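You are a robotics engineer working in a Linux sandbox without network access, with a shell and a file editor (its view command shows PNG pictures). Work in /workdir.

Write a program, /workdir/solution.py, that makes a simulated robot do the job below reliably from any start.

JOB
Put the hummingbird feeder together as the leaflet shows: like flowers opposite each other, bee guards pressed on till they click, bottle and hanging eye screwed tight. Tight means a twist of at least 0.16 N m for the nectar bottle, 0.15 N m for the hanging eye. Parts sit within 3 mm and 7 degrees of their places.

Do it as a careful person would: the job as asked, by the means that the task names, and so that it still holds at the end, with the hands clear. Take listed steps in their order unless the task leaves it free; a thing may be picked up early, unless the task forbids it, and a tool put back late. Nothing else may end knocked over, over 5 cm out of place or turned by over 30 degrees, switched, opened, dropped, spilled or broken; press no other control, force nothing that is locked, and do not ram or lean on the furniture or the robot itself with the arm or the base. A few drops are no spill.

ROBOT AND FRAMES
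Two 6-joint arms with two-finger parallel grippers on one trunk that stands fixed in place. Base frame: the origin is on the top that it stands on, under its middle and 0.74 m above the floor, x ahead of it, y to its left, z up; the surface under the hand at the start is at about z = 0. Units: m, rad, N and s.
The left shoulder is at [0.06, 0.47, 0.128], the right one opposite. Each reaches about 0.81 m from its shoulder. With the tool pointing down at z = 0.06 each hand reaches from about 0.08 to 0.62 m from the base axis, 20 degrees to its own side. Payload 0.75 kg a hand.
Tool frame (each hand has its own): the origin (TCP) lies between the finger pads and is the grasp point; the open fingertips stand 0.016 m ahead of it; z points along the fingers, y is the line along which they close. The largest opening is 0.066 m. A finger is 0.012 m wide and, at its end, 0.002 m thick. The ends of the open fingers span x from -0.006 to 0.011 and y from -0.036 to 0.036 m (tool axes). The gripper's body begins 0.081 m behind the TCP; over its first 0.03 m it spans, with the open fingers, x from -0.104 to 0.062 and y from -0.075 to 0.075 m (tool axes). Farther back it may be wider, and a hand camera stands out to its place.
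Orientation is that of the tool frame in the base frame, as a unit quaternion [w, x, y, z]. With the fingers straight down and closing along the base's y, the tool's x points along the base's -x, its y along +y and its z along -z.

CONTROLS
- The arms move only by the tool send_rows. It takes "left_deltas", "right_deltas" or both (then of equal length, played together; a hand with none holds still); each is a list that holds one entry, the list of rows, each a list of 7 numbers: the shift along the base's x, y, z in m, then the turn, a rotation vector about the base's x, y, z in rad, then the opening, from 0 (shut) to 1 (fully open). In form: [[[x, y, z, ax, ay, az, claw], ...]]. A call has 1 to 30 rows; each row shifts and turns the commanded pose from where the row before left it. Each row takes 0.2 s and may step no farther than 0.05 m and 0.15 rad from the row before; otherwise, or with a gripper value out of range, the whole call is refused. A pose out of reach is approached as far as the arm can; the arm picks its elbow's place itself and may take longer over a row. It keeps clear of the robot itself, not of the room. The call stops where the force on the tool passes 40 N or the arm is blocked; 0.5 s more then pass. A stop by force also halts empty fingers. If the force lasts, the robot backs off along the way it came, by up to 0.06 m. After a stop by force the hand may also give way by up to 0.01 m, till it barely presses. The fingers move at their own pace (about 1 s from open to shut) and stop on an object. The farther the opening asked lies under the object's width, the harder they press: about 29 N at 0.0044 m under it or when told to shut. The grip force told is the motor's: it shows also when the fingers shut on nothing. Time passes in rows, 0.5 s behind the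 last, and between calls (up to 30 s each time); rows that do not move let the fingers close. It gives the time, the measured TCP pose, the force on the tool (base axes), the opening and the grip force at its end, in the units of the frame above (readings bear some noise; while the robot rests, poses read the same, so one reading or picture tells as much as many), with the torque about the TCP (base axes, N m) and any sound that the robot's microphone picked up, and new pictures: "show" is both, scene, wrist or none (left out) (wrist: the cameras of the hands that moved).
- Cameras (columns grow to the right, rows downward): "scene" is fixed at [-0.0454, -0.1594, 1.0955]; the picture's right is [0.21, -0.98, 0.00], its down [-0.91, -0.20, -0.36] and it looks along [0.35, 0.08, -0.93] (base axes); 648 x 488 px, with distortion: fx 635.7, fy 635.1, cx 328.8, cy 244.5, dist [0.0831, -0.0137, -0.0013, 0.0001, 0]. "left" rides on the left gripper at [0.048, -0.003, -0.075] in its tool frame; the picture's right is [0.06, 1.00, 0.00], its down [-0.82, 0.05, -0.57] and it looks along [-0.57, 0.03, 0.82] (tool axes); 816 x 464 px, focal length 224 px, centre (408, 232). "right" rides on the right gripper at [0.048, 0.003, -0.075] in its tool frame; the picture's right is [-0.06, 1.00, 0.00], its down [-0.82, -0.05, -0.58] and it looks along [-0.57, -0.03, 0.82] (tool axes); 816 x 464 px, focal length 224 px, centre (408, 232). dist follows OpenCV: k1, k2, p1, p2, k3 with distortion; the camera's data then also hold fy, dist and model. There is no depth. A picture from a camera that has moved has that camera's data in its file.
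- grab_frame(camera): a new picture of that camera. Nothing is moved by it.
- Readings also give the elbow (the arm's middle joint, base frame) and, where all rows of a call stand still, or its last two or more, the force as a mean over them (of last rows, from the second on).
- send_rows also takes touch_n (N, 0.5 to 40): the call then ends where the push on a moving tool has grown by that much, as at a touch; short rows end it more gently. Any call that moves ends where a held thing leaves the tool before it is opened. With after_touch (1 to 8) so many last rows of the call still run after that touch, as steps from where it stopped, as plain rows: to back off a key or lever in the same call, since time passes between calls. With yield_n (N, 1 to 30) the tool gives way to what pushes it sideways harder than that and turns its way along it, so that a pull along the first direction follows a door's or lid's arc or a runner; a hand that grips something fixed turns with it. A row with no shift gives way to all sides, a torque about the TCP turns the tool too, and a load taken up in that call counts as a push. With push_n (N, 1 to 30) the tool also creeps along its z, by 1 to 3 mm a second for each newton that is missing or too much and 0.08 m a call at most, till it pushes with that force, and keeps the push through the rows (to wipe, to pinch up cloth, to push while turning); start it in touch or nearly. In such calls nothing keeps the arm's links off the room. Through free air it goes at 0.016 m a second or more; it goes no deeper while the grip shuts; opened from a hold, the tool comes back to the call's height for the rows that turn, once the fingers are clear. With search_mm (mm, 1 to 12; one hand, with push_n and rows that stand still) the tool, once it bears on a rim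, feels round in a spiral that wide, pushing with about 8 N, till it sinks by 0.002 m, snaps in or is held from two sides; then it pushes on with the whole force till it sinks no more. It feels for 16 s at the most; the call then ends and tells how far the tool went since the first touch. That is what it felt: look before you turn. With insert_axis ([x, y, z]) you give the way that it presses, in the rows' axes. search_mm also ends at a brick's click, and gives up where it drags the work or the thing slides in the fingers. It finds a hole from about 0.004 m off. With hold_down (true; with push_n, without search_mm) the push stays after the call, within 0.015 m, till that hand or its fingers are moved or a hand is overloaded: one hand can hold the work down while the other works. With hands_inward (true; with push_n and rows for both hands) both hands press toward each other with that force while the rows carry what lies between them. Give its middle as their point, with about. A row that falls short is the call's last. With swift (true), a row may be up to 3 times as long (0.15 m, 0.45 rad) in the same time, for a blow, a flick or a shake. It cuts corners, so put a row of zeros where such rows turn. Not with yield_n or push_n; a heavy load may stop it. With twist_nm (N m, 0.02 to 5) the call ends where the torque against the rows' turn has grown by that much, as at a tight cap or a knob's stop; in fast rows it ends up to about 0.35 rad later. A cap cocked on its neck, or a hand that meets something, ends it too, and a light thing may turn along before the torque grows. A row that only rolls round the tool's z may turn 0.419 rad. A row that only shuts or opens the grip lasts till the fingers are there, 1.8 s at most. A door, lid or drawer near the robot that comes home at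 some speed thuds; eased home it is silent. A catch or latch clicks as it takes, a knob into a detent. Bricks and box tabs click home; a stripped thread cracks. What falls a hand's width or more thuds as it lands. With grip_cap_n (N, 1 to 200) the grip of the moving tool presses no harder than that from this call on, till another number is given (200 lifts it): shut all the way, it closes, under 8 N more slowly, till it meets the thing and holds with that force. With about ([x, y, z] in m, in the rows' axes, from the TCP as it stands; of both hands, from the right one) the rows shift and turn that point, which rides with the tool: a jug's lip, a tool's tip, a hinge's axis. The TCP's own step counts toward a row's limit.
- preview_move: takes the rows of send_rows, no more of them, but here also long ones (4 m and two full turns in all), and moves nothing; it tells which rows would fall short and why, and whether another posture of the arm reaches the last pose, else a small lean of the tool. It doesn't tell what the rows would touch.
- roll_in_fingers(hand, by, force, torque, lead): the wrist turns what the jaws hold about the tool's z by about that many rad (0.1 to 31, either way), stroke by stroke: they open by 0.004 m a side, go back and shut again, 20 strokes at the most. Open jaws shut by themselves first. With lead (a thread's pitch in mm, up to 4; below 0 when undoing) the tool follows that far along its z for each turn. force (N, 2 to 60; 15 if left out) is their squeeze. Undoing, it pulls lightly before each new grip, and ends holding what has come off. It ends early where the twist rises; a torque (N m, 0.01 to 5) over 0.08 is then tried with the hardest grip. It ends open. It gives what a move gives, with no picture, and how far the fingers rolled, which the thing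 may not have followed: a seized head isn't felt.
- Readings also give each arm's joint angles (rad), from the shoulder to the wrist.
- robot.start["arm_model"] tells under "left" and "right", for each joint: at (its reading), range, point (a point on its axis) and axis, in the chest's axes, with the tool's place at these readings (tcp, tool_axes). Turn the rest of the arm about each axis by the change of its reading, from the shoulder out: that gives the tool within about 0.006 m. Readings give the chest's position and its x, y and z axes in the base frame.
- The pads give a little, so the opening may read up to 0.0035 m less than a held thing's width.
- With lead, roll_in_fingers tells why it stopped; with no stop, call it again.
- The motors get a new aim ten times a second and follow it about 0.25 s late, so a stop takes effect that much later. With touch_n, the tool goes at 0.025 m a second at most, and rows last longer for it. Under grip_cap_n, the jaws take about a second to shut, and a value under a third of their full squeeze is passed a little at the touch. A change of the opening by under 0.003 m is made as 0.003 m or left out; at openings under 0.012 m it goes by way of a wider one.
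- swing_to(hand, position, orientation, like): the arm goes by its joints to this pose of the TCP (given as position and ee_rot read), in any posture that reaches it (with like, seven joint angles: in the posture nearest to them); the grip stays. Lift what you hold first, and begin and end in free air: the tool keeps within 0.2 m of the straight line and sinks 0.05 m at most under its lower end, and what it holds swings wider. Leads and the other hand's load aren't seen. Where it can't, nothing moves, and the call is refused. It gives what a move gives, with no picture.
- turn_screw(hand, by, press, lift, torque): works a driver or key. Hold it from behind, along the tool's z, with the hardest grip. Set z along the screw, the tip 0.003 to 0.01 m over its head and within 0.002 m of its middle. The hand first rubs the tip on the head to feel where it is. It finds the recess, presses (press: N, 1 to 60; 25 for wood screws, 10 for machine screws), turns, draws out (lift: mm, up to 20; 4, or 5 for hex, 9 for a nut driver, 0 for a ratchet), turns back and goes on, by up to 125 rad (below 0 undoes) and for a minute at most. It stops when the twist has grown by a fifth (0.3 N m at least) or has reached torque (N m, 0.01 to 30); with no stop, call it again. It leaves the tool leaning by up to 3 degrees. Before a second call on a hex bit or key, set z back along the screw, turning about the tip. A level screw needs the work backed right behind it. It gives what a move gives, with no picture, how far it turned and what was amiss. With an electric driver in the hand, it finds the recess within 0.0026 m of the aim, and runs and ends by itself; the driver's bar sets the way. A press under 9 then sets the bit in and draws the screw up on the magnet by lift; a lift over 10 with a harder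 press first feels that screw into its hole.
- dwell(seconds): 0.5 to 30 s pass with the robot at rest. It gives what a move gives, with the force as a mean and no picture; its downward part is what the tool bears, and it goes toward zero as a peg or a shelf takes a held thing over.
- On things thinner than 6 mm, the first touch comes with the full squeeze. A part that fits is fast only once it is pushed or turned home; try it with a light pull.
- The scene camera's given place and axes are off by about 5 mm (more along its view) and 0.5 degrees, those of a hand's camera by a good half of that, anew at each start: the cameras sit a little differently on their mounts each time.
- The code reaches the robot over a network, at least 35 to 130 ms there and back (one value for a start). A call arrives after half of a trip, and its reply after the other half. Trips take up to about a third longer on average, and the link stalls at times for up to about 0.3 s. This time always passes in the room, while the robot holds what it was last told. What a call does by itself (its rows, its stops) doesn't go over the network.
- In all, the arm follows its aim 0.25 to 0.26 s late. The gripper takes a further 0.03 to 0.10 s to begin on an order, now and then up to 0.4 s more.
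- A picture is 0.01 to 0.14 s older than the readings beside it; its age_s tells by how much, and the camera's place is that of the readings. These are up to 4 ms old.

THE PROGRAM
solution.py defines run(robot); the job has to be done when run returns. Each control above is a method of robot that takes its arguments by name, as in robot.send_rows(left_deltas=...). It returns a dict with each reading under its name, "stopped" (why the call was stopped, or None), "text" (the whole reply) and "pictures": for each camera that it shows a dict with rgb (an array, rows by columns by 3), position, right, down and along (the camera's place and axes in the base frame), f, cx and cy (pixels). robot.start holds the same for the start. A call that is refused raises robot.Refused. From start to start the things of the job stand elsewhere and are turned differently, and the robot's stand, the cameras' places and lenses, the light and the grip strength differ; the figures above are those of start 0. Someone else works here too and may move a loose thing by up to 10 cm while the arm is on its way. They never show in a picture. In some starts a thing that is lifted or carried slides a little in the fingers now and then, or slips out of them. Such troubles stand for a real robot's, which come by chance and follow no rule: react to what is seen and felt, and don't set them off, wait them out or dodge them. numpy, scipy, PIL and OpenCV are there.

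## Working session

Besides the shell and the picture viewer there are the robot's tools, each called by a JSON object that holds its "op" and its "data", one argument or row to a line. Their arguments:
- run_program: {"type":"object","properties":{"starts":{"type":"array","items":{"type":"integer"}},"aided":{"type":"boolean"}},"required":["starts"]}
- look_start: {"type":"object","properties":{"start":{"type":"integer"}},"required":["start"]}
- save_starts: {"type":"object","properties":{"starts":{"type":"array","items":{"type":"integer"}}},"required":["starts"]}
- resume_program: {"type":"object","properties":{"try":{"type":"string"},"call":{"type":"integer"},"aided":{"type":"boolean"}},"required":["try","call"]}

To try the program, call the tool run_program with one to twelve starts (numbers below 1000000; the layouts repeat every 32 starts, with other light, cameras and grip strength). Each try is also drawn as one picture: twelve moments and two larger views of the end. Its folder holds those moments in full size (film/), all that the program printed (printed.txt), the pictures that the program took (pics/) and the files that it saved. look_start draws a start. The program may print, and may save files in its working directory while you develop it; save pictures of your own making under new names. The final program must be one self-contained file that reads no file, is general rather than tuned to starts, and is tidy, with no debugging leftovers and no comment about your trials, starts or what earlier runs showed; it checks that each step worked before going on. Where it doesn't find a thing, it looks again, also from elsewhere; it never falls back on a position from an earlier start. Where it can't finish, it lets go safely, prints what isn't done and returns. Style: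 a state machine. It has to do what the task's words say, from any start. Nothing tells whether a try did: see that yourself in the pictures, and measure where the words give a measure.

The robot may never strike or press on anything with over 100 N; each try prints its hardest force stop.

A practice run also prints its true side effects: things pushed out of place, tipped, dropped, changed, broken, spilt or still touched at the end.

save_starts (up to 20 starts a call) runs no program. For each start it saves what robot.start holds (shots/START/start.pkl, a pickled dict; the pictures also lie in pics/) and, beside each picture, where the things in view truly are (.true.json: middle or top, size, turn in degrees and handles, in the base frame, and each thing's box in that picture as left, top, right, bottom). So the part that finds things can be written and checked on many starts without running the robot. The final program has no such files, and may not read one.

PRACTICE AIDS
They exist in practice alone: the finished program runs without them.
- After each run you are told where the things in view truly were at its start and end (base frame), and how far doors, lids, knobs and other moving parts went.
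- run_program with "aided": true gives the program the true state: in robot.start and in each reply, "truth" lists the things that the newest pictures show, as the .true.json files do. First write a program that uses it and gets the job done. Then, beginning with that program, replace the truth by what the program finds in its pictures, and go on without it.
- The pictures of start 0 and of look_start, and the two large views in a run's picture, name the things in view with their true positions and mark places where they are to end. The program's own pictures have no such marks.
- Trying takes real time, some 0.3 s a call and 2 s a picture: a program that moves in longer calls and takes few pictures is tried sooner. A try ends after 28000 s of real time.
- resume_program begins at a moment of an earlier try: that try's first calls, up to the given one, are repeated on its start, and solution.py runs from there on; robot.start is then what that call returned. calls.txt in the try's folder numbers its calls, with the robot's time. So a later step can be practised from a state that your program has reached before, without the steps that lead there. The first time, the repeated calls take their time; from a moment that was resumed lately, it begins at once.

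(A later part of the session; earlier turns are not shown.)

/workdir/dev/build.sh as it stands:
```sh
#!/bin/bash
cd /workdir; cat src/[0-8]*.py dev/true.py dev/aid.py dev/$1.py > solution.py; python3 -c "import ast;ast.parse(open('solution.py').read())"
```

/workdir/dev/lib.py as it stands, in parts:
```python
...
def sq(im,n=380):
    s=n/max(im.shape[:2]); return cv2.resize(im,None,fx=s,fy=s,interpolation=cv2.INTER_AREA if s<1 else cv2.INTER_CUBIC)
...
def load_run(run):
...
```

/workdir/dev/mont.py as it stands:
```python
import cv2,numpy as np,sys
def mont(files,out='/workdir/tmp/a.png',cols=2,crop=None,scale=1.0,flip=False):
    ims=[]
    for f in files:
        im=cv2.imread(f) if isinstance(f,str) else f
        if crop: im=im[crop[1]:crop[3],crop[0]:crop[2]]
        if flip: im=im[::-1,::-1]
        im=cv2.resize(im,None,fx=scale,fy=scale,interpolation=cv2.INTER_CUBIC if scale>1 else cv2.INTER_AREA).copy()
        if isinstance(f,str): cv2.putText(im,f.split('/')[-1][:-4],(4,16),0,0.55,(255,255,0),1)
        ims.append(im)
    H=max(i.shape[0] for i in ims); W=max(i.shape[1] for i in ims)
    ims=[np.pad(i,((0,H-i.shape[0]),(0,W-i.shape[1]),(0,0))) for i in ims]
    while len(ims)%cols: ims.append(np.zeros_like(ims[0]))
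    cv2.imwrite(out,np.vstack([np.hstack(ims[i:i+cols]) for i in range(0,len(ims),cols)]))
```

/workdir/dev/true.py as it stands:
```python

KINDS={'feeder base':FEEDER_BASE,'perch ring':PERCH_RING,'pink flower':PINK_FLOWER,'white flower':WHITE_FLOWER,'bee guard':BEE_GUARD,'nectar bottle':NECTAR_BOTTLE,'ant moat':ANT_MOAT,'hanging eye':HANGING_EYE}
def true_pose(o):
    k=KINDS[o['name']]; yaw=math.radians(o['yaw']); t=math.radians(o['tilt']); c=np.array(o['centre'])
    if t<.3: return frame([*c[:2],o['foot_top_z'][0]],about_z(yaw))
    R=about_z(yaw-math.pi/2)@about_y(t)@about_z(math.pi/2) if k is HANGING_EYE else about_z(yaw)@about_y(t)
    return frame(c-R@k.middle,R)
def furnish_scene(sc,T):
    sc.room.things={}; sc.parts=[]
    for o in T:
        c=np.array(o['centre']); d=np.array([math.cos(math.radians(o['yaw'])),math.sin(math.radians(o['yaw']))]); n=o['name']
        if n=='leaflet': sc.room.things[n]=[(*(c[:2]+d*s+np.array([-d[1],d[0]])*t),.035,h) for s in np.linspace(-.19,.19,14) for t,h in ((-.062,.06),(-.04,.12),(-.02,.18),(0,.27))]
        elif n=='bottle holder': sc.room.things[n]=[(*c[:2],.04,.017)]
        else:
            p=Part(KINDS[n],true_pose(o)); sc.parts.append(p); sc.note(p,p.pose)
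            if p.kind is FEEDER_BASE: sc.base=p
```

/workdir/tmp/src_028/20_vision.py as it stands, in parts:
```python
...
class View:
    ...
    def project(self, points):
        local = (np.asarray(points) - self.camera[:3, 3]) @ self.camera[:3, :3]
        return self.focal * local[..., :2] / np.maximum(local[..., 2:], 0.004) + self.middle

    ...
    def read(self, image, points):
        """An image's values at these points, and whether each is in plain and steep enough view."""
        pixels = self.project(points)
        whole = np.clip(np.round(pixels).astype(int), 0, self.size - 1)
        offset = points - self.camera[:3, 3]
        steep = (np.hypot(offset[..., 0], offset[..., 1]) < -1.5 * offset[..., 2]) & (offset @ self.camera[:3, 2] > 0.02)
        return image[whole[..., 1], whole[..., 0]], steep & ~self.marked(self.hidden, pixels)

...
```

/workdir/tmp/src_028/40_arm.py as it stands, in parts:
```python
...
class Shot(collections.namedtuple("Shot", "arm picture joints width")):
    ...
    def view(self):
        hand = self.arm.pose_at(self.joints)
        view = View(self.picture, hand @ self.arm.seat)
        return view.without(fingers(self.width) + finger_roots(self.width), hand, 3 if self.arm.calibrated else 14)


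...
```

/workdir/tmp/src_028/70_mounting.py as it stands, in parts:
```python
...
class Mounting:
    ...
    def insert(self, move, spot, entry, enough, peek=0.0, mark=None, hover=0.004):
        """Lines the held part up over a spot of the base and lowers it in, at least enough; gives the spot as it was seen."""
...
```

```bash
cd /workdir; touch dev/full.py; bash dev/build.sh full; wc -l solution.py; rm -rf tmp/src_029; cp -r src tmp/src_029
```

```text
2259 solution.py
```

{"op": "run_program", "data": {
  "starts": [128,129,131,132,133,134,136,140,143,144,145,147],
  "aided": true
}}

```text
start 128: the program ran to its end; ended at 1227 s after 728 calls; force stops 0; side effects: none; picture: runs/029_start128/film.png
truly, at the start (base frame, m): feeder base middle [0.302, -0.023, 0.028], turned 95.0 degrees; perch ring middle [0.296, 0.344, 0.006], turned -104.0 degrees; white flower middle [0.1, -0.079, 0.006], turned -7.0 degrees; pink flower middle [0.45, 0.114, 0.006], turned -123.0 degrees; white flower middle [0.344, -0.413, 0.006], turned 137.0 degrees; pink flower middle [0.477, -0.026, 0.006], turned 4.0 degrees; ant moat middle [0.531, -0.397, 0.009], turned -66.0 degrees; bee guard middle [0.414, -0.079, 0.007], turned 69.0 degrees; bee guard middle [0.495, -0.284, 0.007], turned 37.0 degrees; bee guard middle [0.334, -0.278, 0.007], turned 136.0 degrees; bee guard middle [0.338, -0.324, 0.007], turned -41.0 degrees; nectar bottle middle [0.191, -0.298, 0.029], turned 150.0 degrees; hanging eye middle [0.362, 0.102, 0.008], turned -105.0 degrees; bottle holder middle [0.435, -0.19, 0.009], turned -90.0 degrees; leaflet middle [0.629, 0.006, 0.133], turned -89.0 degrees
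truly, at the end (base frame, m): feeder base middle [0.253, -0.111, 0.028], turned 82.0 degrees; perch ring middle [0.252, -0.112, 0.018], turned 122.0 degrees; white flower middle [0.284, -0.153, 0.04], turned 115.0 degrees; pink flower middle [0.21, -0.144, 0.04], turned -93.0 degrees; white flower middle [0.22, -0.069, 0.04], turned -173.0 degrees; pink flower middle [0.296, -0.08, 0.04], turned -29.0 degrees; ant moat middle [0.253, -0.111, 0.165], turned 130.0 degrees; bee guard middle [0.21, -0.143, 0.054], turned 69.0 degrees; bee guard middle [0.284, -0.154, 0.054], turned -16.0 degrees; bee guard middle [0.221, -0.069, 0.054], turned -92.0 degrees; bee guard middle [0.295, -0.08, 0.054], turned -6.0 degrees; nectar bottle middle [0.253, -0.111, 0.105], turned 9.0 degrees; hanging eye middle [0.253, -0.111, 0.19], turned 68.0 degrees; bottle holder middle [0.435, -0.19, 0.009], turned -90.0 degrees
RING: the perch ring is not where it was
EYE: the left arm was stopped: stopped in row 4 (left hand): the held thing left the tool; the commanded pose is now the measured one
EYE: the hanging eye does not sit on its place
The feeder is put together.

start 129: the program ran to its end; ended at 1231 s after 796 calls; force stops 1, the hardest at 40 N; side effects: none; picture: runs/029_start129/film.png
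truly, at the start (base frame, m): feeder base middle [0.32, 0.0, 0.028], turned -90.0 degrees; perch ring middle [0.279, 0.307, 0.006], turned 16.0 degrees; white flower middle [0.189, 0.063, 0.006], turned -92.0 degrees; pink flower middle [0.434, -0.003, 0.006], turned -87.0 degrees; white flower middle [0.289, -0.239, 0.006], turned -82.0 degrees; pink flower middle [0.462, -0.368, 0.006], turned 122.0 degrees; ant moat middle [0.391, -0.326, 0.009], turned 92.0 degrees; bee guard middle [0.463, -0.283, 0.007], turned 41.0 degrees; bee guard middle [0.425, -0.055, 0.007], turned -99.0 degrees; bee guard middle [0.164, -0.135, 0.007], turned -56.0 degrees; bee guard middle [0.177, -0.055, 0.007], turned -160.0 degrees; nectar bottle middle [0.155, -0.335, 0.029], turned 155.0 degrees; hanging eye middle [0.346, -0.113, 0.008], turned -90.0 degrees; bottle holder middle [0.435, -0.19, 0.009], turned -90.0 degrees; leaflet middle [0.625, -0.019, 0.133], turned -90.0 degrees
truly, at the end (base frame, m): feeder base middle [0.324, -0.089, 0.028], turned 175.0 degrees; perch ring middle [0.325, -0.089, 0.018], turned 130.0 degrees; white flower middle [0.289, -0.049, 0.04], turned 152.0 degrees; pink flower middle [0.284, -0.124, 0.04], turned -15.0 degrees; white flower middle [0.359, -0.131, 0.04], turned -71.0 degrees; pink flower middle [0.365, -0.054, 0.04], turned 23.0 degrees; ant moat middle [0.324, -0.09, 0.165], turned -178.0 degrees; bee guard middle [0.358, -0.13, 0.054], turned -12.0 degrees; bee guard middle [0.29, -0.048, 0.054], turned -11.0 degrees; bee guard middle [0.365, -0.055, 0.054], turned -12.0 degrees; bee guard middle [0.283, -0.123, 0.054], turned 58.0 degrees; nectar bottle middle [0.324, -0.089, 0.105], turned -87.0 degrees; hanging eye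 middle [0.324, -0.089, 0.19], turned 99.0 degrees; bottle holder middle [0.435, -0.19, 0.009], turned -90.0 degrees
The feeder is put together.

start 131: the program ran to its end; ended at 958 s after 570 calls; force stops 0; side effects: none; picture: runs/029_start131/film.png
truly, at the start (base frame, m): feeder base middle [0.262, -0.038, 0.028], turned 84.0 degrees; perch ring middle [0.123, 0.201, 0.006], turned -166.0 degrees; white flower middle [0.159, -0.228, 0.006], turned -76.0 degrees; pink flower middle [0.344, -0.382, 0.006], turned -97.0 degrees; white flower middle [0.246, -0.253, 0.006], turned 80.0 degrees; pink flower middle [0.251, -0.425, 0.006], turned -172.0 degrees; ant moat middle [0.423, -0.421, 0.009], turned -88.0 degrees; bee guard middle [0.008, -0.261, 0.007], turned -98.0 degrees; bee guard middle [-0.004, -0.211, 0.007], turned -33.0 degrees; bee guard middle [0.245, -0.482, 0.007], turned 123.0 degrees; bee guard middle [0.374, -0.138, 0.007], turned 55.0 degrees; nectar bottle middle [0.368, -0.287, 0.076], turned -78.0 degrees; hanging eye middle [0.34, 0.158, 0.008], turned 52.0 degrees; bottle holder middle [0.368, -0.287, 0.009], turned -78.0 degrees
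truly, at the end (base frame, m): feeder base middle [0.253, -0.077, 0.028], turned 71.0 degrees; perch ring middle [0.253, -0.078, 0.018], turned 72.0 degrees; white flower middle [0.3, -0.054, 0.04], turned -108.0 degrees; pink flower middle [0.277, -0.125, 0.04], turned -42.0 degrees; white flower middle [0.206, -0.1, 0.04], turned 103.0 degrees; pink flower middle [0.23, -0.031, 0.04], turned -84.0 degrees; ant moat middle [0.253, -0.078, 0.165], turned -167.0 degrees; bee guard middle [0.301, -0.054, 0.054], turned -178.0 degrees; bee guard middle [0.23, -0.03, 0.054], turned -22.0 degrees; bee guard middle [0.277, -0.125, 0.054], turned 56.0 degrees; bee guard middle [0.206, -0.101, 0.054], turned -108.0 degrees; nectar bottle middle [0.253, -0.077, 0.105], turned 114.0 degrees; hanging eye middle [0.253, -0.077, 0.19], turned 178.0 degrees; bottle holder middle [0.368, -0.287, 0.009], turned -78.0 degrees
The feeder is put together.

start 132: the program ran to its end; ended at 1686 s after 767 calls; force stops 0; side effects: none; picture: runs/029_start132/film.png
truly, at the start (base frame, m): feeder base middle [0.228, -0.002, 0.028], turned 73.0 degrees; perch ring middle [0.238, 0.302, 0.006], turned 68.0 degrees; white flower middle [0.196, -0.173, 0.006], turned -153.0 degrees; pink flower middle [0.62, -0.304, 0.006], turned -9.0 degrees; white flower middle [0.376, -0.049, 0.006], turned -47.0 degrees; pink flower middle [0.403, 0.108, 0.006], turned 132.0 degrees; ant moat middle [0.356, -0.301, 0.009], turned -92.0 degrees; bee guard middle [0.351, -0.121, 0.007], turned -126.0 degrees; bee guard middle [0.436, -0.11, 0.007], turned 51.0 degrees; bee guard middle [0.238, -0.355, 0.007], turned -25.0 degrees; bee guard middle [0.341, -0.36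, 0.007], turned 44.0 degrees; nectar bottle middle [0.095, -0.215, 0.029], turned 86.0 degrees; hanging eye middle [0.286, -0.195, 0.008], turned -51.0 degrees; bottle holder middle [0.435, -0.19, 0.009], turned -90.0 degrees
truly, at the end (base frame, m): feeder base middle [0.238, -0.067, 0.028], turned 74.0 degrees; perch ring middle [0.239, -0.067, 0.018], turned -151.0 degrees; white flower middle [0.284, -0.041, 0.04], turned 81.0 degrees; pink flower middle [0.62, -0.304, 0.006], turned -9.0 degrees; white flower middle [0.193, -0.092, 0.04], turned 6.0 degrees; pink flower middle [0.262, -0.113, 0.04], turned -155.0 degrees; ant moat middle [0.087, -0.15, 0.009], turned -30.0 degrees; bee guard middle [0.351, -0.121, 0.007], turned -126.0 degrees; bee guard middle [0.436, -0.11, 0.007], turned 51.0 degrees; bee guard middle [0.238, -0.355, 0.007], turned -25.0 degrees; bee guard middle [0.341, -0.36, 0.007], turned 44.0 degrees; nectar bottle middle [0.172, -0.253, 0.029], turned 60.0 degrees; hanging eye middle [0.286, -0.195, 0.008], turned -51.0 degrees; bottle holder middle [0.435, -0.19, 0.009], turned -90.0 degrees
FLOWERS: no loose pink flower or white flower is to be seen
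FLOWERS: no loose pink flower or white flower is to be seen
FLOWERS: no loose pink flower or white flower is to be seen
FLOWERS: no loose pink flower or white flower is to be seen
FLOWERS: no loose pink flower or white flower is to be seen
FLOWERS: no loose pink flower or white flower is to be seen
FLOWERS: the right arm was stopped: stopped in row 4 (right hand): the held thing left the tool; the commanded pose is now the measured one
Not done: bottle, ant moat, pink flower, bee guard, hanging eye.

start 133: the program ran to its end; ended at 1033 s after 624 calls; force stops 0; side effects: none; picture: runs/029_start133/film.png
truly, at the start (base frame, m): feeder base middle [0.312, 0.069, 0.028], turned -89.0 degrees; perch ring middle [0.36, 0.307, 0.006], turned -23.0 degrees; white flower middle [0.162, 0.05, 0.006], turned -71.0 degrees; pink flower middle [0.146, -0.084, 0.006], turned 121.0 degrees; white flower middle [0.409, -0.054, 0.006], turned 84.0 degrees; pink flower middle [0.199, -0.196, 0.006], turned -92.0 degrees; ant moat middle [0.391, -0.383, 0.009], turned 145.0 degrees; bee guard middle [0.252, -0.035, 0.007], turned -17.0 degrees; bee guard middle [0.383, -0.287, 0.007], turned -38.0 degrees; bee guard middle [0.513, -0.224, 0.007], turned -16.0 degrees; bee guard middle [0.325, -0.04, 0.007], turned 34.0 degrees; nectar bottle middle [0.277, -0.1, 0.029], turned -180.0 degrees; hanging eye middle [0.45, 0.047, 0.008], turned 139.0 degrees; leaflet middle [0.631, 0.03, 0.133], turned -89.0 degrees; bottle holder middle [0.435, -0.14, 0.009], turned -90.0 degrees
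truly, at the end (base frame, m): feeder base middle [0.488, -0.403, 0.028], turned -113.0 degrees; perch ring middle [0.488, -0.402, 0.018], turned -111.0 degrees; white flower middle [0.468, -0.353, 0.04], turned 26.0 degrees; pink flower middle [0.438, -0.423, 0.04], turned -179.0 degrees; white flower middle [0.507, -0.451, 0.04], turned 171.0 degrees; pink flower middle [0.538, -0.382, 0.04], turned -1.0 degrees; ant moat middle [0.487, -0.403, 0.165], turned -25.0 degrees; bee guard middle [0.468, -0.354, 0.054], turned 0.0 degrees; bee guard middle [0.537, -0.383, 0.054], turned -17.0 degrees; bee guard middle [0.508, -0.452, 0.054], turned 88.0 degrees; bee guard middle [0.439, -0.423, 0.054], turned 168.0 degrees; nectar bottle middle [0.488, -0.403, 0.105], turned -44.0 degrees; hanging eye middle [0.488, -0.403, 0.19], turned 109.0 degrees; bottle holder middle [0.435, -0.14, 0.009], turned -90.0 degrees
FLOWERS: the white flower is not where it was
The feeder is put together.

start 134: the program ran to its end; ended at 951 s after 560 calls; force stops 0; side effects: none; picture: runs/029_start134/film.png
truly, at the start (base frame, m): feeder base middle [0.243, -0.053, 0.028], turned 110.0 degrees; perch ring middle [0.374, 0.291, 0.006], turned -71.0 degrees; white flower middle [0.449, -0.088, 0.006], turned -32.0 degrees; pink flower middle [0.256, -0.358, 0.006], turned 165.0 degrees; white flower middle [0.434, -0.325, 0.006], turned 63.0 degrees; pink flower middle [0.258, -0.468, 0.006], turned -93.0 degrees; ant moat middle [0.436, -0.434, 0.009], turned -65.0 degrees; bee guard middle [0.262, -0.413, 0.007], turned -156.0 degrees; bee guard middle [0.5, -0.158, 0.007], turned 90.0 degrees; bee guard middle [0.208, -0.365, 0.007], turned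 -41.0 degrees; bee guard middle [0.153, -0.241, 0.007], turned 84.0 degrees; nectar bottle middle [0.279, -0.231, 0.029], turned -30.0 degrees; hanging eye middle [0.415, 0.079, 0.008], turned 36.0 degrees; bottle holder middle [0.435, -0.24, 0.009], turned -90.0 degrees
truly, at the end (base frame, m): feeder base middle [0.244, -0.058, 0.028], turned 71.0 degrees; perch ring middle [0.244, -0.059, 0.018], turned -153.0 degrees; white flower middle [0.268, -0.105, 0.04], turned -16.0 degrees; pink flower middle [0.197, -0.082, 0.04], turned -69.0 degrees; white flower middle [0.22, -0.01, 0.04], turned 100.0 degrees; pink flower middle [0.292, -0.035, 0.04], turned -57.0 degrees; ant moat middle [0.244, -0.058, 0.165], turned -152.0 degrees; bee guard middle [0.22, -0.01, 0.054], turned -54.0 degrees; bee guard middle [0.196, -0.081, 0.054], turned 72.0 degrees; bee guard middle [0.291, -0.034, 0.054], turned -39.0 degrees; bee guard middle [0.267, -0.105, 0.054], turned -49.0 degrees; nectar bottle middle [0.244, -0.058, 0.105], turned -21.0 degrees; hanging eye middle [0.244, -0.058, 0.19], turned 178.0 degrees; bottle holder middle [0.435, -0.24, 0.009], turned -90.0 degrees
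The feeder is put together.

start 136: the program ran to its end; ended at 1106 s after 681 calls; force stops 0; side effects: none; picture: runs/029_start136/film.png
truly, at the start (base frame, m): feeder base middle [0.332, -0.009, 0.028], turned -89.0 degrees; perch ring middle [0.396, 0.254, 0.006], turned 173.0 degrees; white flower middle [0.481, 0.021, 0.006], turned -32.0 degrees; pink flower middle [0.273, -0.218, 0.006], turned -69.0 degrees; white flower middle [0.142, -0.057, 0.006], turned -27.0 degrees; pink flower middle [0.39, -0.401, 0.006], turned -174.0 degrees; ant moat middle [0.285, -0.389, 0.009], turned -5.0 degrees; bee guard middle [0.18, 0.017, 0.007], turned 90.0 degrees; bee guard middle [0.122, -0.11, 0.007], turned -179.0 degrees; bee guard middle [0.252, -0.277, 0.007], turned 19.0 degrees; bee guard middle [0.474, -0.352, 0.007], turned -34.0 degrees; nectar bottle middle [0.498, -0.264, 0.029], turned -152.0 degrees; hanging eye middle [0.452, -0.079, 0.008], turned -51.0 degrees; bottle holder middle [0.435, -0.19, 0.009], turned -90.0 degrees
truly, at the end (base frame, m): feeder base middle [0.288, -0.112, 0.028], turned -101.0 degrees; perch ring middle [0.288, -0.112, 0.018], turned 169.0 degrees; white flower middle [0.318, -0.155, 0.04], turned 67.0 degrees; pink flower middle [0.243, -0.142, 0.04], turned -173.0 degrees; white flower middle [0.26, -0.068, 0.04], turned -38.0 degrees; pink flower middle [0.332, -0.082, 0.04], turned 88.0 degrees; ant moat middle [0.288, -0.112, 0.165], turned 175.0 degrees; bee guard middle [0.244, -0.141, 0.054], turned 68.0 degrees; bee guard middle [0.332, -0.082, 0.054], turned -148.0 degrees; bee guard middle [0.258, -0.068, 0.054], turned 150.0 degrees; bee guard middle [0.317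, -0.156, 0.054], turned 155.0 degrees; nectar bottle middle [0.288, -0.112, 0.105], turned 4.0 degrees; hanging eye middle [0.288, -0.112, 0.19], turned 10.0 degrees; bottle holder middle [0.435, -0.19, 0.009], turned -90.0 degrees
FLOWERS: the pink flower is not where it was
FLOWERS: the base is not where it was
The feeder is put together.

start 140: the program ran to its end; ended at 1039 s after 604 calls; force stops 0; side effects: none; picture: runs/029_start140/film.png
truly, at the start (base frame, m): feeder base middle [0.232, 0.013, 0.028], turned 57.0 degrees; perch ring middle [0.353, 0.331, 0.006], turned -106.0 degrees; white flower middle [0.041, -0.119, 0.006], turned 162.0 degrees; pink flower middle [0.408, 0.006, 0.006], turned 17.0 degrees; white flower middle [0.429, -0.373, 0.006], turned 126.0 degrees; pink flower middle [0.214, -0.13, 0.006], turned 16.0 degrees; ant moat middle [0.089, -0.333, 0.009], turned -91.0 degrees; bee guard middle [0.434, -0.311, 0.007], turned 111.0 degrees; bee guard middle [0.459, 0.014, 0.007], turned 60.0 degrees; bee guard middle [0.23, -0.35, 0.007], turned 123.0 degrees; bee guard middle [0.408, -0.112, 0.007], turned 18.0 degrees; nectar bottle middle [0.318, -0.263, 0.029], turned -21.0 degrees; hanging eye middle [0.436, 0.105, 0.008], turned -25.0 degrees; bottle holder middle [0.435, -0.19, 0.009], turned -90.0 degrees; leaflet middle [0.636, -0.005, 0.133], turned -90.0 degrees
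truly, at the end (base frame, m): feeder base middle [0.204, -0.083, 0.028], turned 47.0 degrees; perch ring middle [0.204, -0.083, 0.018], turned 92.0 degrees; white flower middle [0.256, -0.081, 0.04], turned -153.0 degrees; pink flower middle [0.206, -0.137, 0.04], turned -105.0 degrees; white flower middle [0.151, -0.084, 0.04], turned 165.0 degrees; pink flower middle [0.203, -0.03, 0.04], turned 2.0 degrees; ant moat middle [0.204, -0.083, 0.165], turned 121.0 degrees; bee guard middle [0.202, -0.03, 0.054], turned -159.0 degrees; bee guard middle [0.206, -0.136, 0.054], turned -41.0 degrees; bee guard middle [0.257, -0.081, 0.054], turned 96.0 degrees; bee guard middle [0.151, -0.085, 0.054], turned -66.0 degrees; nectar bottle middle [0.204, -0.083, 0.105], turned 16.0 degrees; hanging eye middle [0.204, -0.083, 0.19], turned 3.0 degrees; bottle holder middle [0.435, -0.19, 0.009], turned -90.0 degrees
FLOWERS: the fingers do not hold the pink flower rightly
The feeder is put together.

start 143: the program ran to its end; ended at 1172 s after 703 calls; force stops 0; side effects: none; picture: runs/029_start143/film.png
truly, at the start (base frame, m): feeder base middle [0.299, 0.104, 0.028], turned 7.0 degrees; perch ring middle [0.303, 0.342, 0.006], turned -75.0 degrees; white flower middle [0.297, -0.023, 0.006], turned -49.0 degrees; pink flower middle [0.068, -0.09, 0.006], turned -163.0 degrees; white flower middle [0.318, -0.295, 0.006], turned 169.0 degrees; pink flower middle [0.209, -0.165, 0.006], turned 135.0 degrees; ant moat middle [0.458, -0.022, 0.009], turned 178.0 degrees; bee guard middle [0.241, -0.086, 0.007], turned 99.0 degrees; bee guard middle [0.238, -0.023, 0.007], turned -129.0 degrees; bee guard middle [0.321, -0.214, 0.007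], turned 165.0 degrees; bee guard middle [0.151, -0.25, 0.007], turned -30.0 degrees; nectar bottle middle [0.318, -0.422, 0.029], turned -12.0 degrees; hanging eye middle [0.473, 0.083, 0.008], turned 114.0 degrees; bottle holder middle [0.435, -0.14, 0.009], turned -90.0 degrees; leaflet middle [0.625, 0.064, 0.133], turned -93.0 degrees
truly, at the end (base frame, m): feeder base middle [0.467, -0.309, 0.028], turned -7.0 degrees; perch ring middle [0.467, -0.308, 0.018], turned 127.0 degrees; white flower middle [0.425, -0.343, 0.04], turned -109.0 degrees; pink flower middle [0.499, -0.351, 0.04], turned -178.0 degrees; white flower middle [0.509, -0.275, 0.04], turned 94.0 degrees; pink flower middle [0.435, -0.266, 0.04], turned 110.0 degrees; ant moat middle [0.468, -0.31, 0.165], turned 59.0 degrees; bee guard middle [0.425, -0.341, 0.054], turned 108.0 degrees; bee guard middle [0.435, -0.267, 0.054], turned 17.0 degrees; nectar bottle middle [0.467, -0.309, 0.105], turned -31.0 degrees; hanging eye middle [0.467, -0.309, 0.19], turned 151.0 degrees; bottle holder middle [0.435, -0.14, 0.009], turned -90.0 degrees
BOTTLE: the right arm was stopped: stopped in row 5 (right hand): the held thing left the tool; the commanded pose is now the measured one
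The feeder is put together.

start 144: the program ran to its end; ended at 920 s after 586 calls; force stops 0; side effects: none; picture: runs/029_start144/film.png
truly, at the start (base frame, m): feeder base middle [0.25, 0.001, 0.028], turned -1.0 degrees; perch ring middle [0.285, 0.314, 0.006], turned -14.0 degrees; white flower middle [0.215, -0.473, 0.006], turned -79.0 degrees; pink flower middle [0.129, -0.312, 0.006], turned -60.0 degrees; white flower middle [0.364, 0.018, 0.006], turned -83.0 degrees; pink flower middle [0.382, -0.397, 0.006], turned 8.0 degrees; ant moat middle [0.326, -0.165, 0.009], turned 60.0 degrees; bee guard middle [0.106, -0.214, 0.007], turned -43.0 degrees; bee guard middle [0.171, -0.141, 0.007], turned -148.0 degrees; bee guard middle [0.18, -0.335, 0.007], turned -16.0 degrees; bee guard middle [0.505, -0.111, 0.007], turned -115.0 degrees; nectar bottle middle [0.34, -0.236, 0.031], turned -165.0 degrees; hanging eye middle [0.445, 0.014, 0.008], turned -18.0 degrees; bottle holder middle [0.423, -0.198, 0.009], turned -90.0 degrees
truly, at the end (base frame, m): feeder base middle [0.226, -0.063, 0.028], turned -6.0 degrees; perch ring middle [0.227, -0.063, 0.018], turned -141.0 degrees; white flower middle [0.259, -0.105, 0.04], turned -139.0 degrees; pink flower middle [0.267, -0.031, 0.04], turned -94.0 degrees; white flower middle [0.192, -0.023, 0.04], turned -135.0 degrees; pink flower middle [0.184, -0.096, 0.04], turned 114.0 degrees; ant moat middle [0.226, -0.064, 0.165], turned 164.0 degrees; bee guard middle [0.193, -0.022, 0.054], turned 10.0 degrees; bee guard middle [0.26, -0.105, 0.054], turned 166.0 degrees; bee guard middle [0.268, -0.03, 0.054], turned -25.0 degrees; bee guard middle [0.185, -0.096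, 0.054], turned -95.0 degrees; nectar bottle middle [0.226, -0.063, 0.105], turned 24.0 degrees; hanging eye middle [0.226, -0.063, 0.19], turned 13.0 degrees; bottle holder middle [0.423, -0.198, 0.009], turned -90.0 degrees
The feeder is put together.

start 145: the program ran to its end; ended at 943 s after 612 calls; force stops 0; side effects: none; picture: runs/029_start145/film.png
truly, at the start (base frame, m): feeder base middle [0.175, 0.037, 0.028], turned 147.0 degrees; perch ring middle [0.281, 0.362, 0.006], turned 34.0 degrees; white flower middle [0.217, -0.107, 0.006], turned -178.0 degrees; pink flower middle [0.325, -0.007, 0.006], turned 159.0 degrees; white flower middle [0.336, -0.114, 0.006], turned 108.0 degrees; pink flower middle [0.347, -0.257, 0.006], turned 49.0 degrees; ant moat middle [0.132, -0.167, 0.009], turned 155.0 degrees; bee guard middle [0.262, -0.422, 0.007], turned -1.0 degrees; bee guard middle [0.282, -0.188, 0.007], turned 8.0 degrees; bee guard middle [0.313, -0.415, 0.007], turned 47.0 degrees; bee guard middle [0.383, -0.108, 0.007], turned -171.0 degrees; nectar bottle middle [0.468, -0.341, 0.029], turned -67.0 degrees; hanging eye middle [0.406, 0.022, 0.008], turned -4.0 degrees; bottle holder middle [0.435, -0.19, 0.009], turned -90.0 degrees; leaflet middle [0.608, 0.039, 0.133], turned -87.0 degrees
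truly, at the end (base frame, m): feeder base middle [0.204, -0.049, 0.028], turned 129.0 degrees; perch ring middle [0.204, -0.049, 0.018], turned 173.0 degrees; white flower middle [0.257, -0.053, 0.04], turned 48.0 degrees; pink flower middle [0.199, -0.102, 0.04], turned -103.0 degrees; white flower middle [0.151, -0.043, 0.04], turned 126.0 degrees; pink flower middle [0.21, 0.004, 0.04], turned -6.0 degrees; ant moat middle [0.205, -0.049, 0.165], turned -25.0 degrees; bee guard middle [0.257, -0.054, 0.054], turned -20.0 degrees; bee guard middle [0.151, -0.044, 0.054], turned -176.0 degrees; bee guard middle [0.209, 0.004, 0.054], turned 114.0 degrees; bee guard middle [0.199, -0.102, 0.054], turned 109.0 degrees; nectar bottle middle [0.204, -0.049, 0.105], turned 9.0 degrees; hanging eye middle [0.204, -0.049, 0.19], turned 30.0 degrees; bottle holder middle [0.435, -0.19, 0.009], turned -90.0 degrees
The feeder is put together.

start 147: the program ran to its end; ended at 925 s after 575 calls; force stops 0; side effects: none; picture: runs/029_start147/film.png
truly, at the start (base frame, m): feeder base middle [0.18, -0.024, 0.028], turned 80.0 degrees; perch ring middle [0.283, 0.261, 0.006], turned -101.0 degrees; white flower middle [0.493, -0.349, 0.006], turned -10.0 degrees; pink flower middle [0.336, -0.02, 0.006], turned -6.0 degrees; white flower middle [0.286, -0.378, 0.006], turned -38.0 degrees; pink flower middle [0.372, -0.075, 0.006], turned 1.0 degrees; ant moat middle [0.387, 0.06, 0.009], turned 116.0 degrees; bee guard middle [0.174, -0.196, 0.007], turned -5.0 degrees; bee guard middle [0.457, -0.02, 0.007], turned 75.0 degrees; bee guard middle [0.212, -0.166, 0.007], turned 15.0 degrees; bee guard middle [0.495, -0.136, 0.007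], turned -92.0 degrees; nectar bottle middle [0.34, -0.23, 0.029], turned -69.0 degrees; hanging eye middle [0.454, -0.085, 0.008], turned -104.0 degrees; bottle holder middle [0.435, -0.19, 0.009], turned -90.0 degrees; leaflet middle [0.621, -0.028, 0.133], turned -91.0 degrees
truly, at the end (base frame, m): feeder base middle [0.185, -0.037, 0.028], turned 66.0 degrees; perch ring middle [0.185, -0.037, 0.018], turned 112.0 degrees; white flower middle [0.136, -0.056, 0.04], turned 40.0 degrees; pink flower middle [0.166, 0.011, 0.04], turned -83.0 degrees; white flower middle [0.235, -0.018, 0.04], turned -33.0 degrees; pink flower middle [0.204, -0.085, 0.04], turned 126.0 degrees; ant moat middle [0.185, -0.037, 0.165], turned 41.0 degrees; bee guard middle [0.234, -0.018, 0.054], turned 17.0 degrees; bee guard middle [0.204, -0.086, 0.054], turned 159.0 degrees; bee guard middle [0.135, -0.056, 0.054], turned -142.0 degrees; bee guard middle [0.166, 0.013, 0.054], turned -130.0 degrees; nectar bottle middle [0.185, -0.037, 0.105], turned 13.0 degrees; hanging eye middle [0.185, -0.037, 0.19], turned 33.0 degrees; bottle holder middle [0.435, -0.19, 0.009], turned -90.0 degrees
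The feeder is put together.
```

```bash
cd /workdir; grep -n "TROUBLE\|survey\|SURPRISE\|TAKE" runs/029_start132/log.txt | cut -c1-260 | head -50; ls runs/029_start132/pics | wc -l
```

```text
4:#65 survey bas(223 -3) per(235 301) bot(90 -216 lying) ant(351 -301) pin(398 105) whi(368 -47) whi(191 -172) bee(345 -120) bee(336 -360) bee(430 -108) bee(235 -355) han(281 -194 lying)
5:#74 survey bas(222 -2) per(235 301) bot(90 -215 lying) ant(351 -300) pin(398 105) whi(369 -47) whi(191 -172) bee(345 -120) bee(430 -108) bee(336 -360) bee(235 -355) han(281 -194 lying)
6:#100 survey bas(222 -2) per(235 302) bot(90 -215 lying) ant(351 -300) pin(398 105) whi(369 -47) whi(191 -172) bee(345 -120) bee(430 -108) bee(335 -360) bee(234 -355) han(281 -194 lying)
7:#108 survey bas(222 -2) per(235 302) bot(90 -215 lying) ant(351 -300) pin(398 105) whi(369 -47) whi(191 -173) bee(345 -120) bee(430 -108) bee(335 -360) bee(234 -355) han(281 -194 lying)
8:#108 TAKE perch ring left score 4.0 [235.3 302.5] -> [222.4  -2.8  32.5] tilts 0 0
34:#130 TAKE base right score 1.6 [222.9  -0.9] -> [ 485. -390.    0.] tilts 0 0
48:#148 TAKE white flower right score 4.8 [ 191.4 -173. ] -> [ 530.5 -368.8   55. ] tilts 0 0
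75:#169 TAKE white flower right score 4.5 [369.9 -47.2] -> [ 438.8 -417.4   55. ] tilts 0 0
102:#192 TAKE pink flower right score 3.1 [398.3 105.6] -> [ 507.9 -438.8   55. ] tilts 24 24
130:#215 TAKE bottle right score 6.3 [  90.3 -215.6] -> [ 259.  -158.6   29. ] tilts 20 20
156:#234 TROUBLE no loose pink flower or white flower is to be seen
157:#264 survey bas(483 -393) bot(203 -123 lying) ant(351 -301) bee(345 -120) bee(430 -107) bee(335 -360) bee(234 -354) han(282 -194 lying)
158:#272 survey bas(483 -394) bot(203 -123 lying) ant(351 -300) bee(345 -120) bee(430 -107) bee(335 -360) bee(234 -354) han(282 -194 lying)
159:#298 survey bas(483 -394) bot(203 -122 lying) ant(351 -300) bee(345 -121) bee(430 -107) bee(336 -360) bee(233 -355) han(282 -194 lying)
160:#306 survey bas(483 -394) bot(203 -122 lying) ant(351 -300) bee(345 -121) bee(430 -107) bee(336 -360) bee(233 -355) han(282 -194 lying)
161:#306 TAKE ant moat right score 4.2 [ 351.7 -300.2] -> [ 170. -240.   -0.] tilts 0 0
175:#322 TROUBLE no loose pink flower or white flower is to be seen
176:#352 survey bas(490 -393) bot(203 -122 lying) ant(172 -238) bee(335 -360) bee(345 -120) bee(430 -107) bee(235 -356) han(281 -194 lying)
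177:#360 survey bas(483 -394) bot(202 -122 lying) ant(171 -238) bee(430 -107) bee(335 -360) bee(345 -120) bee(235 -356) han(282 -193 lying)
178:#386 survey bas(483 -393) bot(202 -122 lying) ant(171 -238) bee(430 -107) bee(345 -120) bee(335 -360) bee(235 -356) han(282 -193 lying)
179:#394 survey bas(483 -394) bot(202 -122 lying) ant(170 -238) bee(430 -107) bee(345 -120) bee(335 -360) bee(235 -356) han(282 -192 lying)
180:#394 TAKE bottle right score 6.3 [ 202.5 -122.6] -> [ 393.4 -309.5   29. ] tilts 40 40
201:#411 TROUBLE no loose pink flower or white flower is to be seen
202:#441 survey bas(484 -393) bot(334 -264 lying) ant(172 -238) bee(344 -120) bee(429 -108) bee(336 -360) bee(235 -356) han(281 -194 lying)
203:#449 survey bas(483 -393) bot(335 -265 lying) ant(170 -238) bee(429 -108) bee(344 -120) bee(336 -360) bee(235 -356) han(281 -194 lying)
204:#475 survey bas(483 -393) bot(335 -265 lying) ant(170 -238) bee(345 -120) bee(429 -108) bee(336 -360) bee(234 -355) han(280 -194 lying)
205:#483 survey bas(483 -393) bot(335 -265 lying) ant(171 -238) bee(345 -120) bee(429 -108) bee(336 -360) bee(234 -355) han(280 -194 lying)
206:#483 TAKE base right score 1.9 [ 484.  -393.8] -> [230. -75.   0.] tilts 0 0
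220:#500 TROUBLE no loose pink flower or white flower is to be seen
221:#530 survey bas(233 -72) bot(337 -264 lying) ant(172 -238) bee(345 -120) bee(430 -108) bee(337 -359) bee(233 -355) han(282 -194 lying)
222:#538 survey bas(233 -72) bot(335 -263 lying) ant(171 -238) bee(430 -108) bee(345 -120) bee(337 -359) bee(233 -355) han(282 -193 lying)
223:#564 survey bas(233 -72) bot(336 -264 lying) ant(171 -238) bee(345 -120) bee(429 -108) bee(335 -360) bee(234 -355) han(282 -193 lying)
224:#572 survey bas(233 -72) bot(335 -263 lying) ant(171 -238) bee(429 -108) bee(345 -120) bee(335 -360) bee(234 -355) han(282 -193 lying)
225:#572 TAKE ant moat right score 4.3 [ 171.6 -238.8] -> [  80. -150.   -0.] tilts 0 0
239:#588 TROUBLE no loose pink flower or white flower is to be seen
240:#618 survey bas(233 -72) bot(335 -264 lying) ant(82 -150) bee(336 -360) bee(345 -120) bee(429 -108) bee(234 -355) han(281 -195 lying)
241:#626 survey bas(233 -73) bot(335 -264 lying) ant(81 -150) bee(429 -108) bee(345 -120) bee(336 -360) bee(234 -355) han(281 -195 lying)
242:#652 survey bas(233 -73) bot(335 -264 lying) ant(81 -150) bee(344 -121) bee(429 -108) bee(336 -360) bee(235 -356) han(281 -195 lying)
243:#660 survey bas(233 -73) bot(335 -264 lying) ant(81 -150) bee(344 -121) bee(429 -108) bee(336 -360) bee(234 -355) han(281 -195 lying)
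244:#660 TAKE bottle right score 6.5 [ 335.4 -264.6] -> [ 229.  -293.6   29. ] tilts 30 30
258:#677 TROUBLE no loose pink flower or white flower is to be seen
259:#707 survey bas(234 -71) bot(168 -253 lying) ant(82 -151) bee(345 -121) bee(335 -359) bee(430 -108) bee(234 -355) han(281 -193 lying)
260:#715 survey bas(233 -72) bot(168 -253 lying) ant(81 -150) bee(430 -108) bee(345 -121) bee(335 -359) bee(234 -355) han(280 -195 lying)
261:#741 survey bas(233 -72) bot(169 -253 lying) ant(81 -150) bee(345 -121) bee(430 -108) bee(335 -359) bee(234 -355) han(281 -194 lying)
262:#749 survey bas(233 -72) bot(169 -253 lying) ant(81 -150) bee(345 -121) bee(430 -108) bee(335 -359) bee(234 -355) han(281 -194 lying)
263:#749 TAKE base right score 2.2 [233.7 -72.5] -> [ 455. -345.    0.] tilts 0 0
273:#762 TROUBLE the right arm was stopped: stopped in row 4 (right hand): the held thing left the tool; the commanded pose is now the measured one
614
```

```bash
cd /workdir; cat dev/lib.py; cat dev/sv2.py
```

```text
import glob,pickle,json,sys
sys.path.insert(0,'/workdir/dev')
from mont import mont
for _f in sorted(glob.glob('/workdir/src/[0-8]*.py')): exec(compile(open(_f).read(),_f,'exec'))
np.set_printoptions(precision=4, suppress=True, linewidth=200)
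from scipy.optimize import least_squares
def campose(p): return frame(p['position'],Rotation.from_matrix(np.array([p['right'],p['down'],p['along']]).T).as_matrix())
def toolpose(r,h):
    w,x,y,z=r[h+'_ee_rot']; return frame(r[h+'_position'],Rotation.from_quat([x,y,z,w]).as_matrix())
def draw(view,items,scale=2,pad=25,box=None):
    im=cv2.resize(np.clip(view.rgb,0,255).astype(np.uint8)[:,:,::-1],None,fx=scale,fy=scale,interpolation=cv2.INTER_CUBIC); U=[]
    for shape,pose in items:
        P,n,r=view.contour(shape,pose); u=view.project(carry(pose,P)); U.append(u)
        for w in u: cv2.circle(im,tuple(np.round((w+.5)*scale*8-4).astype(int)),5,(255,255,0),-1,cv2.LINE_AA,3)
    U=np.vstack(U)
    if box is None:
        if not len(U): return im[:50,:50]
        box=np.r_[np.maximum(U.min(0)-pad,0),U.max(0)+pad]
    b=(np.array(box)*scale).astype(int); return im[b[1]:b[3],b[0]:b[2]]
def sq(im,n=380):
    s=n/max(im.shape[:2]); return cv2.resize(im,None,fx=s,fy=s,interpolation=cv2.INTER_AREA if s<1 else cv2.INTER_CUBIC)
def refine_shape(make,s0,free,views,poses,doubt,reaches=(4,3,2,2),sig=3.0):
    """views with poses; optimise shape params (mm). Correspondences by nearest model vertex pairs."""
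    s=dict(s0)
    for reach in reaches:
        sh=make(s); H=np.zeros((len(free),)*2); g=np.zeros(len(free))
        for i,v in enumerate(views):
            f=fit(v,sh,poses[i],doubt,(reach,2)); poses[i]=f.pose
            if not f.good(0.4): continue
            P,n,r=v.contour(sh,f.pose); u=v.project(carry(f.pose,P)); o,ok=v.edges(sh.colour,u,n,r,reach)
            P,n,u,o=P[ok],n[ok],u[ok],o[ok]
            allv=np.vstack(list(sh.solids)+list(sh.holes)); k=np.argmin(((P[:,None]-allv[None])**2).sum(-1),1)
            J=[]
            for nm in free:
                s2=make(dict(s,**{nm:s[nm]+0.01})); d=(np.vstack(list(s2.solids)+list(s2.holes))-allv)[k]
                J.append(np.sum((v.project(carry(f.pose,P+d))-u)*n,1)/0.01)
            mv=[np.broadcast_to(a,P.shape) for a in np.eye(3)]+[np.cross(a,P) for a in np.eye(3)]
            Jp=np.stack([np.sum((v.project(carry(f.pose,P+1e-5*m))-u)*n,1)/1e-5 for m in mv],1); J=np.stack(J,1)
            w=1/(1+(o/(reach/2))**2)**2
            A=np.linalg.inv(Jp.T@(Jp*w[:,None])+np.diag(1/np.square(doubt))); Bm=J.T@(Jp*w[:,None])
            H+=J.T@(J*w[:,None])-Bm@A@Bm.T; g+=J.T@(w*o)-Bm@A@(Jp.T@(w*o))
        d=np.linalg.solve(H+np.eye(len(free))/sig**2,g+np.array([s0[n]-s[n] for n in free])/sig**2)
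        for nm,x in zip(free,d): s[nm]+=x
    sd=np.sqrt(np.diag(np.linalg.inv(H+np.eye(len(free))/sig**2)))
    print({n:'%.2f+-%.2f'%(s[n],e) for n,e in zip(free,sd)})
    return s
exec(open('/workdir/dev/true.py').read())
class FakeRobot:
    def __init__(s,k): s.start=pickle.load(open(f'/workdir/shots/{k}/start.pkl','rb'))
def true_things(k):
    T=[]
    for c in ('scene','left','right'):
        for o in json.load(open(f'/workdir/shots/{k}/pics/000_{c}.true.json'))['things']:
            if not any(p['name']==o['name'] and p['centre']==o['centre'] for p in T): T.append(o)
    return T
def offline(k):
    sc=Scene(FakeRobot(k)); furnish_scene(sc,true_things(k)); return sc,Handling(sc)
from PIL import Image
def load_run(run):
    k=int(run.split('start')[1])%32; d=pickle.load(open(f'/workdir/runs/{run}/rec.pkl','rb')); sc=Scene(FakeRobot(k))
    for a in sc.arms:
        if a.side in d['CAL']: a.zero,a.seat=d['CAL'][a.side]; a.calibrated=True
    names=sorted((f for f in glob.glob(f'/workdir/runs/{run}/pics/*.png') if not f.split('/')[-1].startswith('000')),key=lambda f:int(f.split('/')[-1].split('_')[0]))
    files=dict(zip(sorted(d['SHOTS']),names)); assert len(names)==len(d['SHOTS']),(len(names),len(d['SHOTS']))
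    def shot(n):
        s=d['SHOTS'][n]; return Shot(sc.left if s['side']=='left' else sc.right,dict(rgb=np.array(Image.open(files[n]).convert('RGB')),f=s['f'],cx=s['cx'],cy=s['cy']),s['q'],s['w'])
    return sc,d,shot
from lib import *
import time
for run in sys.argv[1:]:
    sc,d,shot=load_run(run); ns=sorted(d['SHOTS']); T={}
    first=[n for n in ns[:14] if d['SHOTS'][n]['side']=='left'][:6]+[n for n in ns[:12] if d['SHOTS'][n]['side']=='right'][:6]
    for n in first:
        for o in d['SHOTS'][n]['truth'] or []: T[(o['name'],round(o['centre'][0],2),round(o['centre'][1],2))]=o
    b=[o for o in T.values() if o['name']=='feeder base'][0]; sc.note(sc.base,true_pose(b))
    sc.survey([shot(n).view() for n in first]); out=[]
    for p in sc.parts:
        e=min(norm(p.place-o['centre'][:2]) for o in T.values() if KINDS.get(o['name']) is p.kind)
        if e>.008: out.append((p.kind.name,round(e*1000),p.upright))
    h=[o for o in T.values() if o['name']=='bottle holder'][0]
    print(run,'missing',sc.missing(*LOOSE_KINDS),out,'holder',round(norm(np.array(sc.room.things['holder'][0][:2])-h['centre'][:2])*1000),[p.upright for p in sc.loose(NECTAR_BOTTLE,BEE_GUARD)],flush=True)
```

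```bash
cd /workdir/dev; grep -h "survey" ../runs/028_start100/log.txt ../runs/024_start4/log.txt | head -6 | cut -c1-250; cat > /workdir/tmp/v.py <<'E'
import sys; sys.path.insert(0,'/workdir/dev')
from lib import *
sc,d,shot=load_run('029_start132'); ns=sorted(d['SHOTS'])
P=np.array([0.62,-0.304,0.006]); ims=[]
for n in ns:
    if n>110: break
    v=shot(n).view(); val,seen=v.read(v.hidden,P[None]); u=v.project(P)
    if 0<u[0]<816 and 0<u[1]<464 and (P-v.camera[:3,3])@v.camera[:3,2]>0 and d['SHOTS'][n]['side']=='right':
        off=P-v.camera[:3,3]; print(n,u.round(),seen,round(np.hypot(*off[:2])/-off[2],2), v.camera[:3,3].round(2))
        im=np.clip(v.rgb,0,255).astype(np.uint8)[:,:,::-1]; x,y=u.astype(int); c=cv2.getRectSubPix(im,(80,80),(float(x),float(y))); ims.append(sq(c,240))
mont(ims[:12],cols=6)
E
python3 /workdir/tmp/v.py
```

```text
#64 survey bas(218 -2) per(237 301) bot(89 -218 lying) ant(348 -301) pin(397 104) whi(366 -48) whi(190 -175) bee(343 -121) bee(428 -108) bee(336 -358) bee(232 -356) han(279 -195 lying)
#73 survey bas(218 -1) per(237 301) bot(89 -218 lying) ant(349 -301) pin(397 104) whi(190 -175) whi(366 -48) bee(343 -121) bee(428 -108) bee(336 -358) bee(232 -356) han(279 -195 lying)
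#99 survey bas(218 -1) per(236 301) bot(89 -218 lying) ant(349 -301) pin(397 104) whi(366 -48) whi(190 -175) bee(343 -121) bee(429 -108) bee(336 -358) bee(232 -356) han(279 -196 lying)
#231 survey bas(484 -390) bot(90 -218 lying) ant(348 -302) pin(398 101) bee(343 -121) bee(428 -108) bee(337 -358) bee(236 -355) han(281 -196 lying)
#239 survey bas(483 -390) bot(90 -218 lying) ant(349 -300) pin(398 101) bee(343 -121) bee(428 -108) bee(337 -358) bee(236 -355) han(281 -196 lying)
#265 survey bas(483 -390) bot(90 -218 lying) ant(349 -300) pin(398 100) bee(343 -121) bee(428 -108) bee(337 -358) bee(236 -355) han(281 -196 lying)
18 [730. 136.] [ True] 1.36 [ 0.23 -0.36  0.29]
20 [448. 252.] [ True] 0.86 [ 0.38 -0.36  0.3 ]
22 [398. 303.] [ True] 1.38 [ 0.22 -0.27  0.3 ]
24 [319. 264.] [False] 1.18 [ 0.33 -0.12  0.29]
56 [262. 340.] [False] 2.81 [ 0.14 -0.06  0.2 ]
58 [385. 248.] [False] 4.0 [0.11 0.07 0.17]
60 [622. 391.] [False] 1.69 [0.31 0.02 0.27]
62 [477. 282.] [False] 2.63 [0.14 0.03 0.23]
68 [265. 326.] [False] 1.95 [ 0.23 -0.    0.26]
70 [383. 361.] [False] 2.13 [ 0.09 -0.22  0.26]
72 [417. 280.] [ True] 1.08 [ 0.35 -0.3   0.26]
74 [334. 245.] [False] 0.88 [ 0.43 -0.19  0.26]
90 [686. 173.] [ True] 1.36 [ 0.23 -0.37  0.3 ]
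92 [470. 245.] [ True] 0.88 [ 0.37 -0.35  0.3 ]
94 [384. 302.] [ True] 1.31 [ 0.24 -0.25  0.3 ]
96 [272. 248.] [False] 1.11 [ 0.32 -0.17  0.3 ]
102 [267. 329.] [False] 1.96 [ 0.22 -0.    0.26]
104 [382. 359.] [False] 2.12 [ 0.09 -0.21  0.26]
106 [412. 279.] [ True] 1.05 [ 0.35 -0.3   0.26]
108 [337. 244.] [ True] 0.88 [ 0.43 -0.19  0.26]
```

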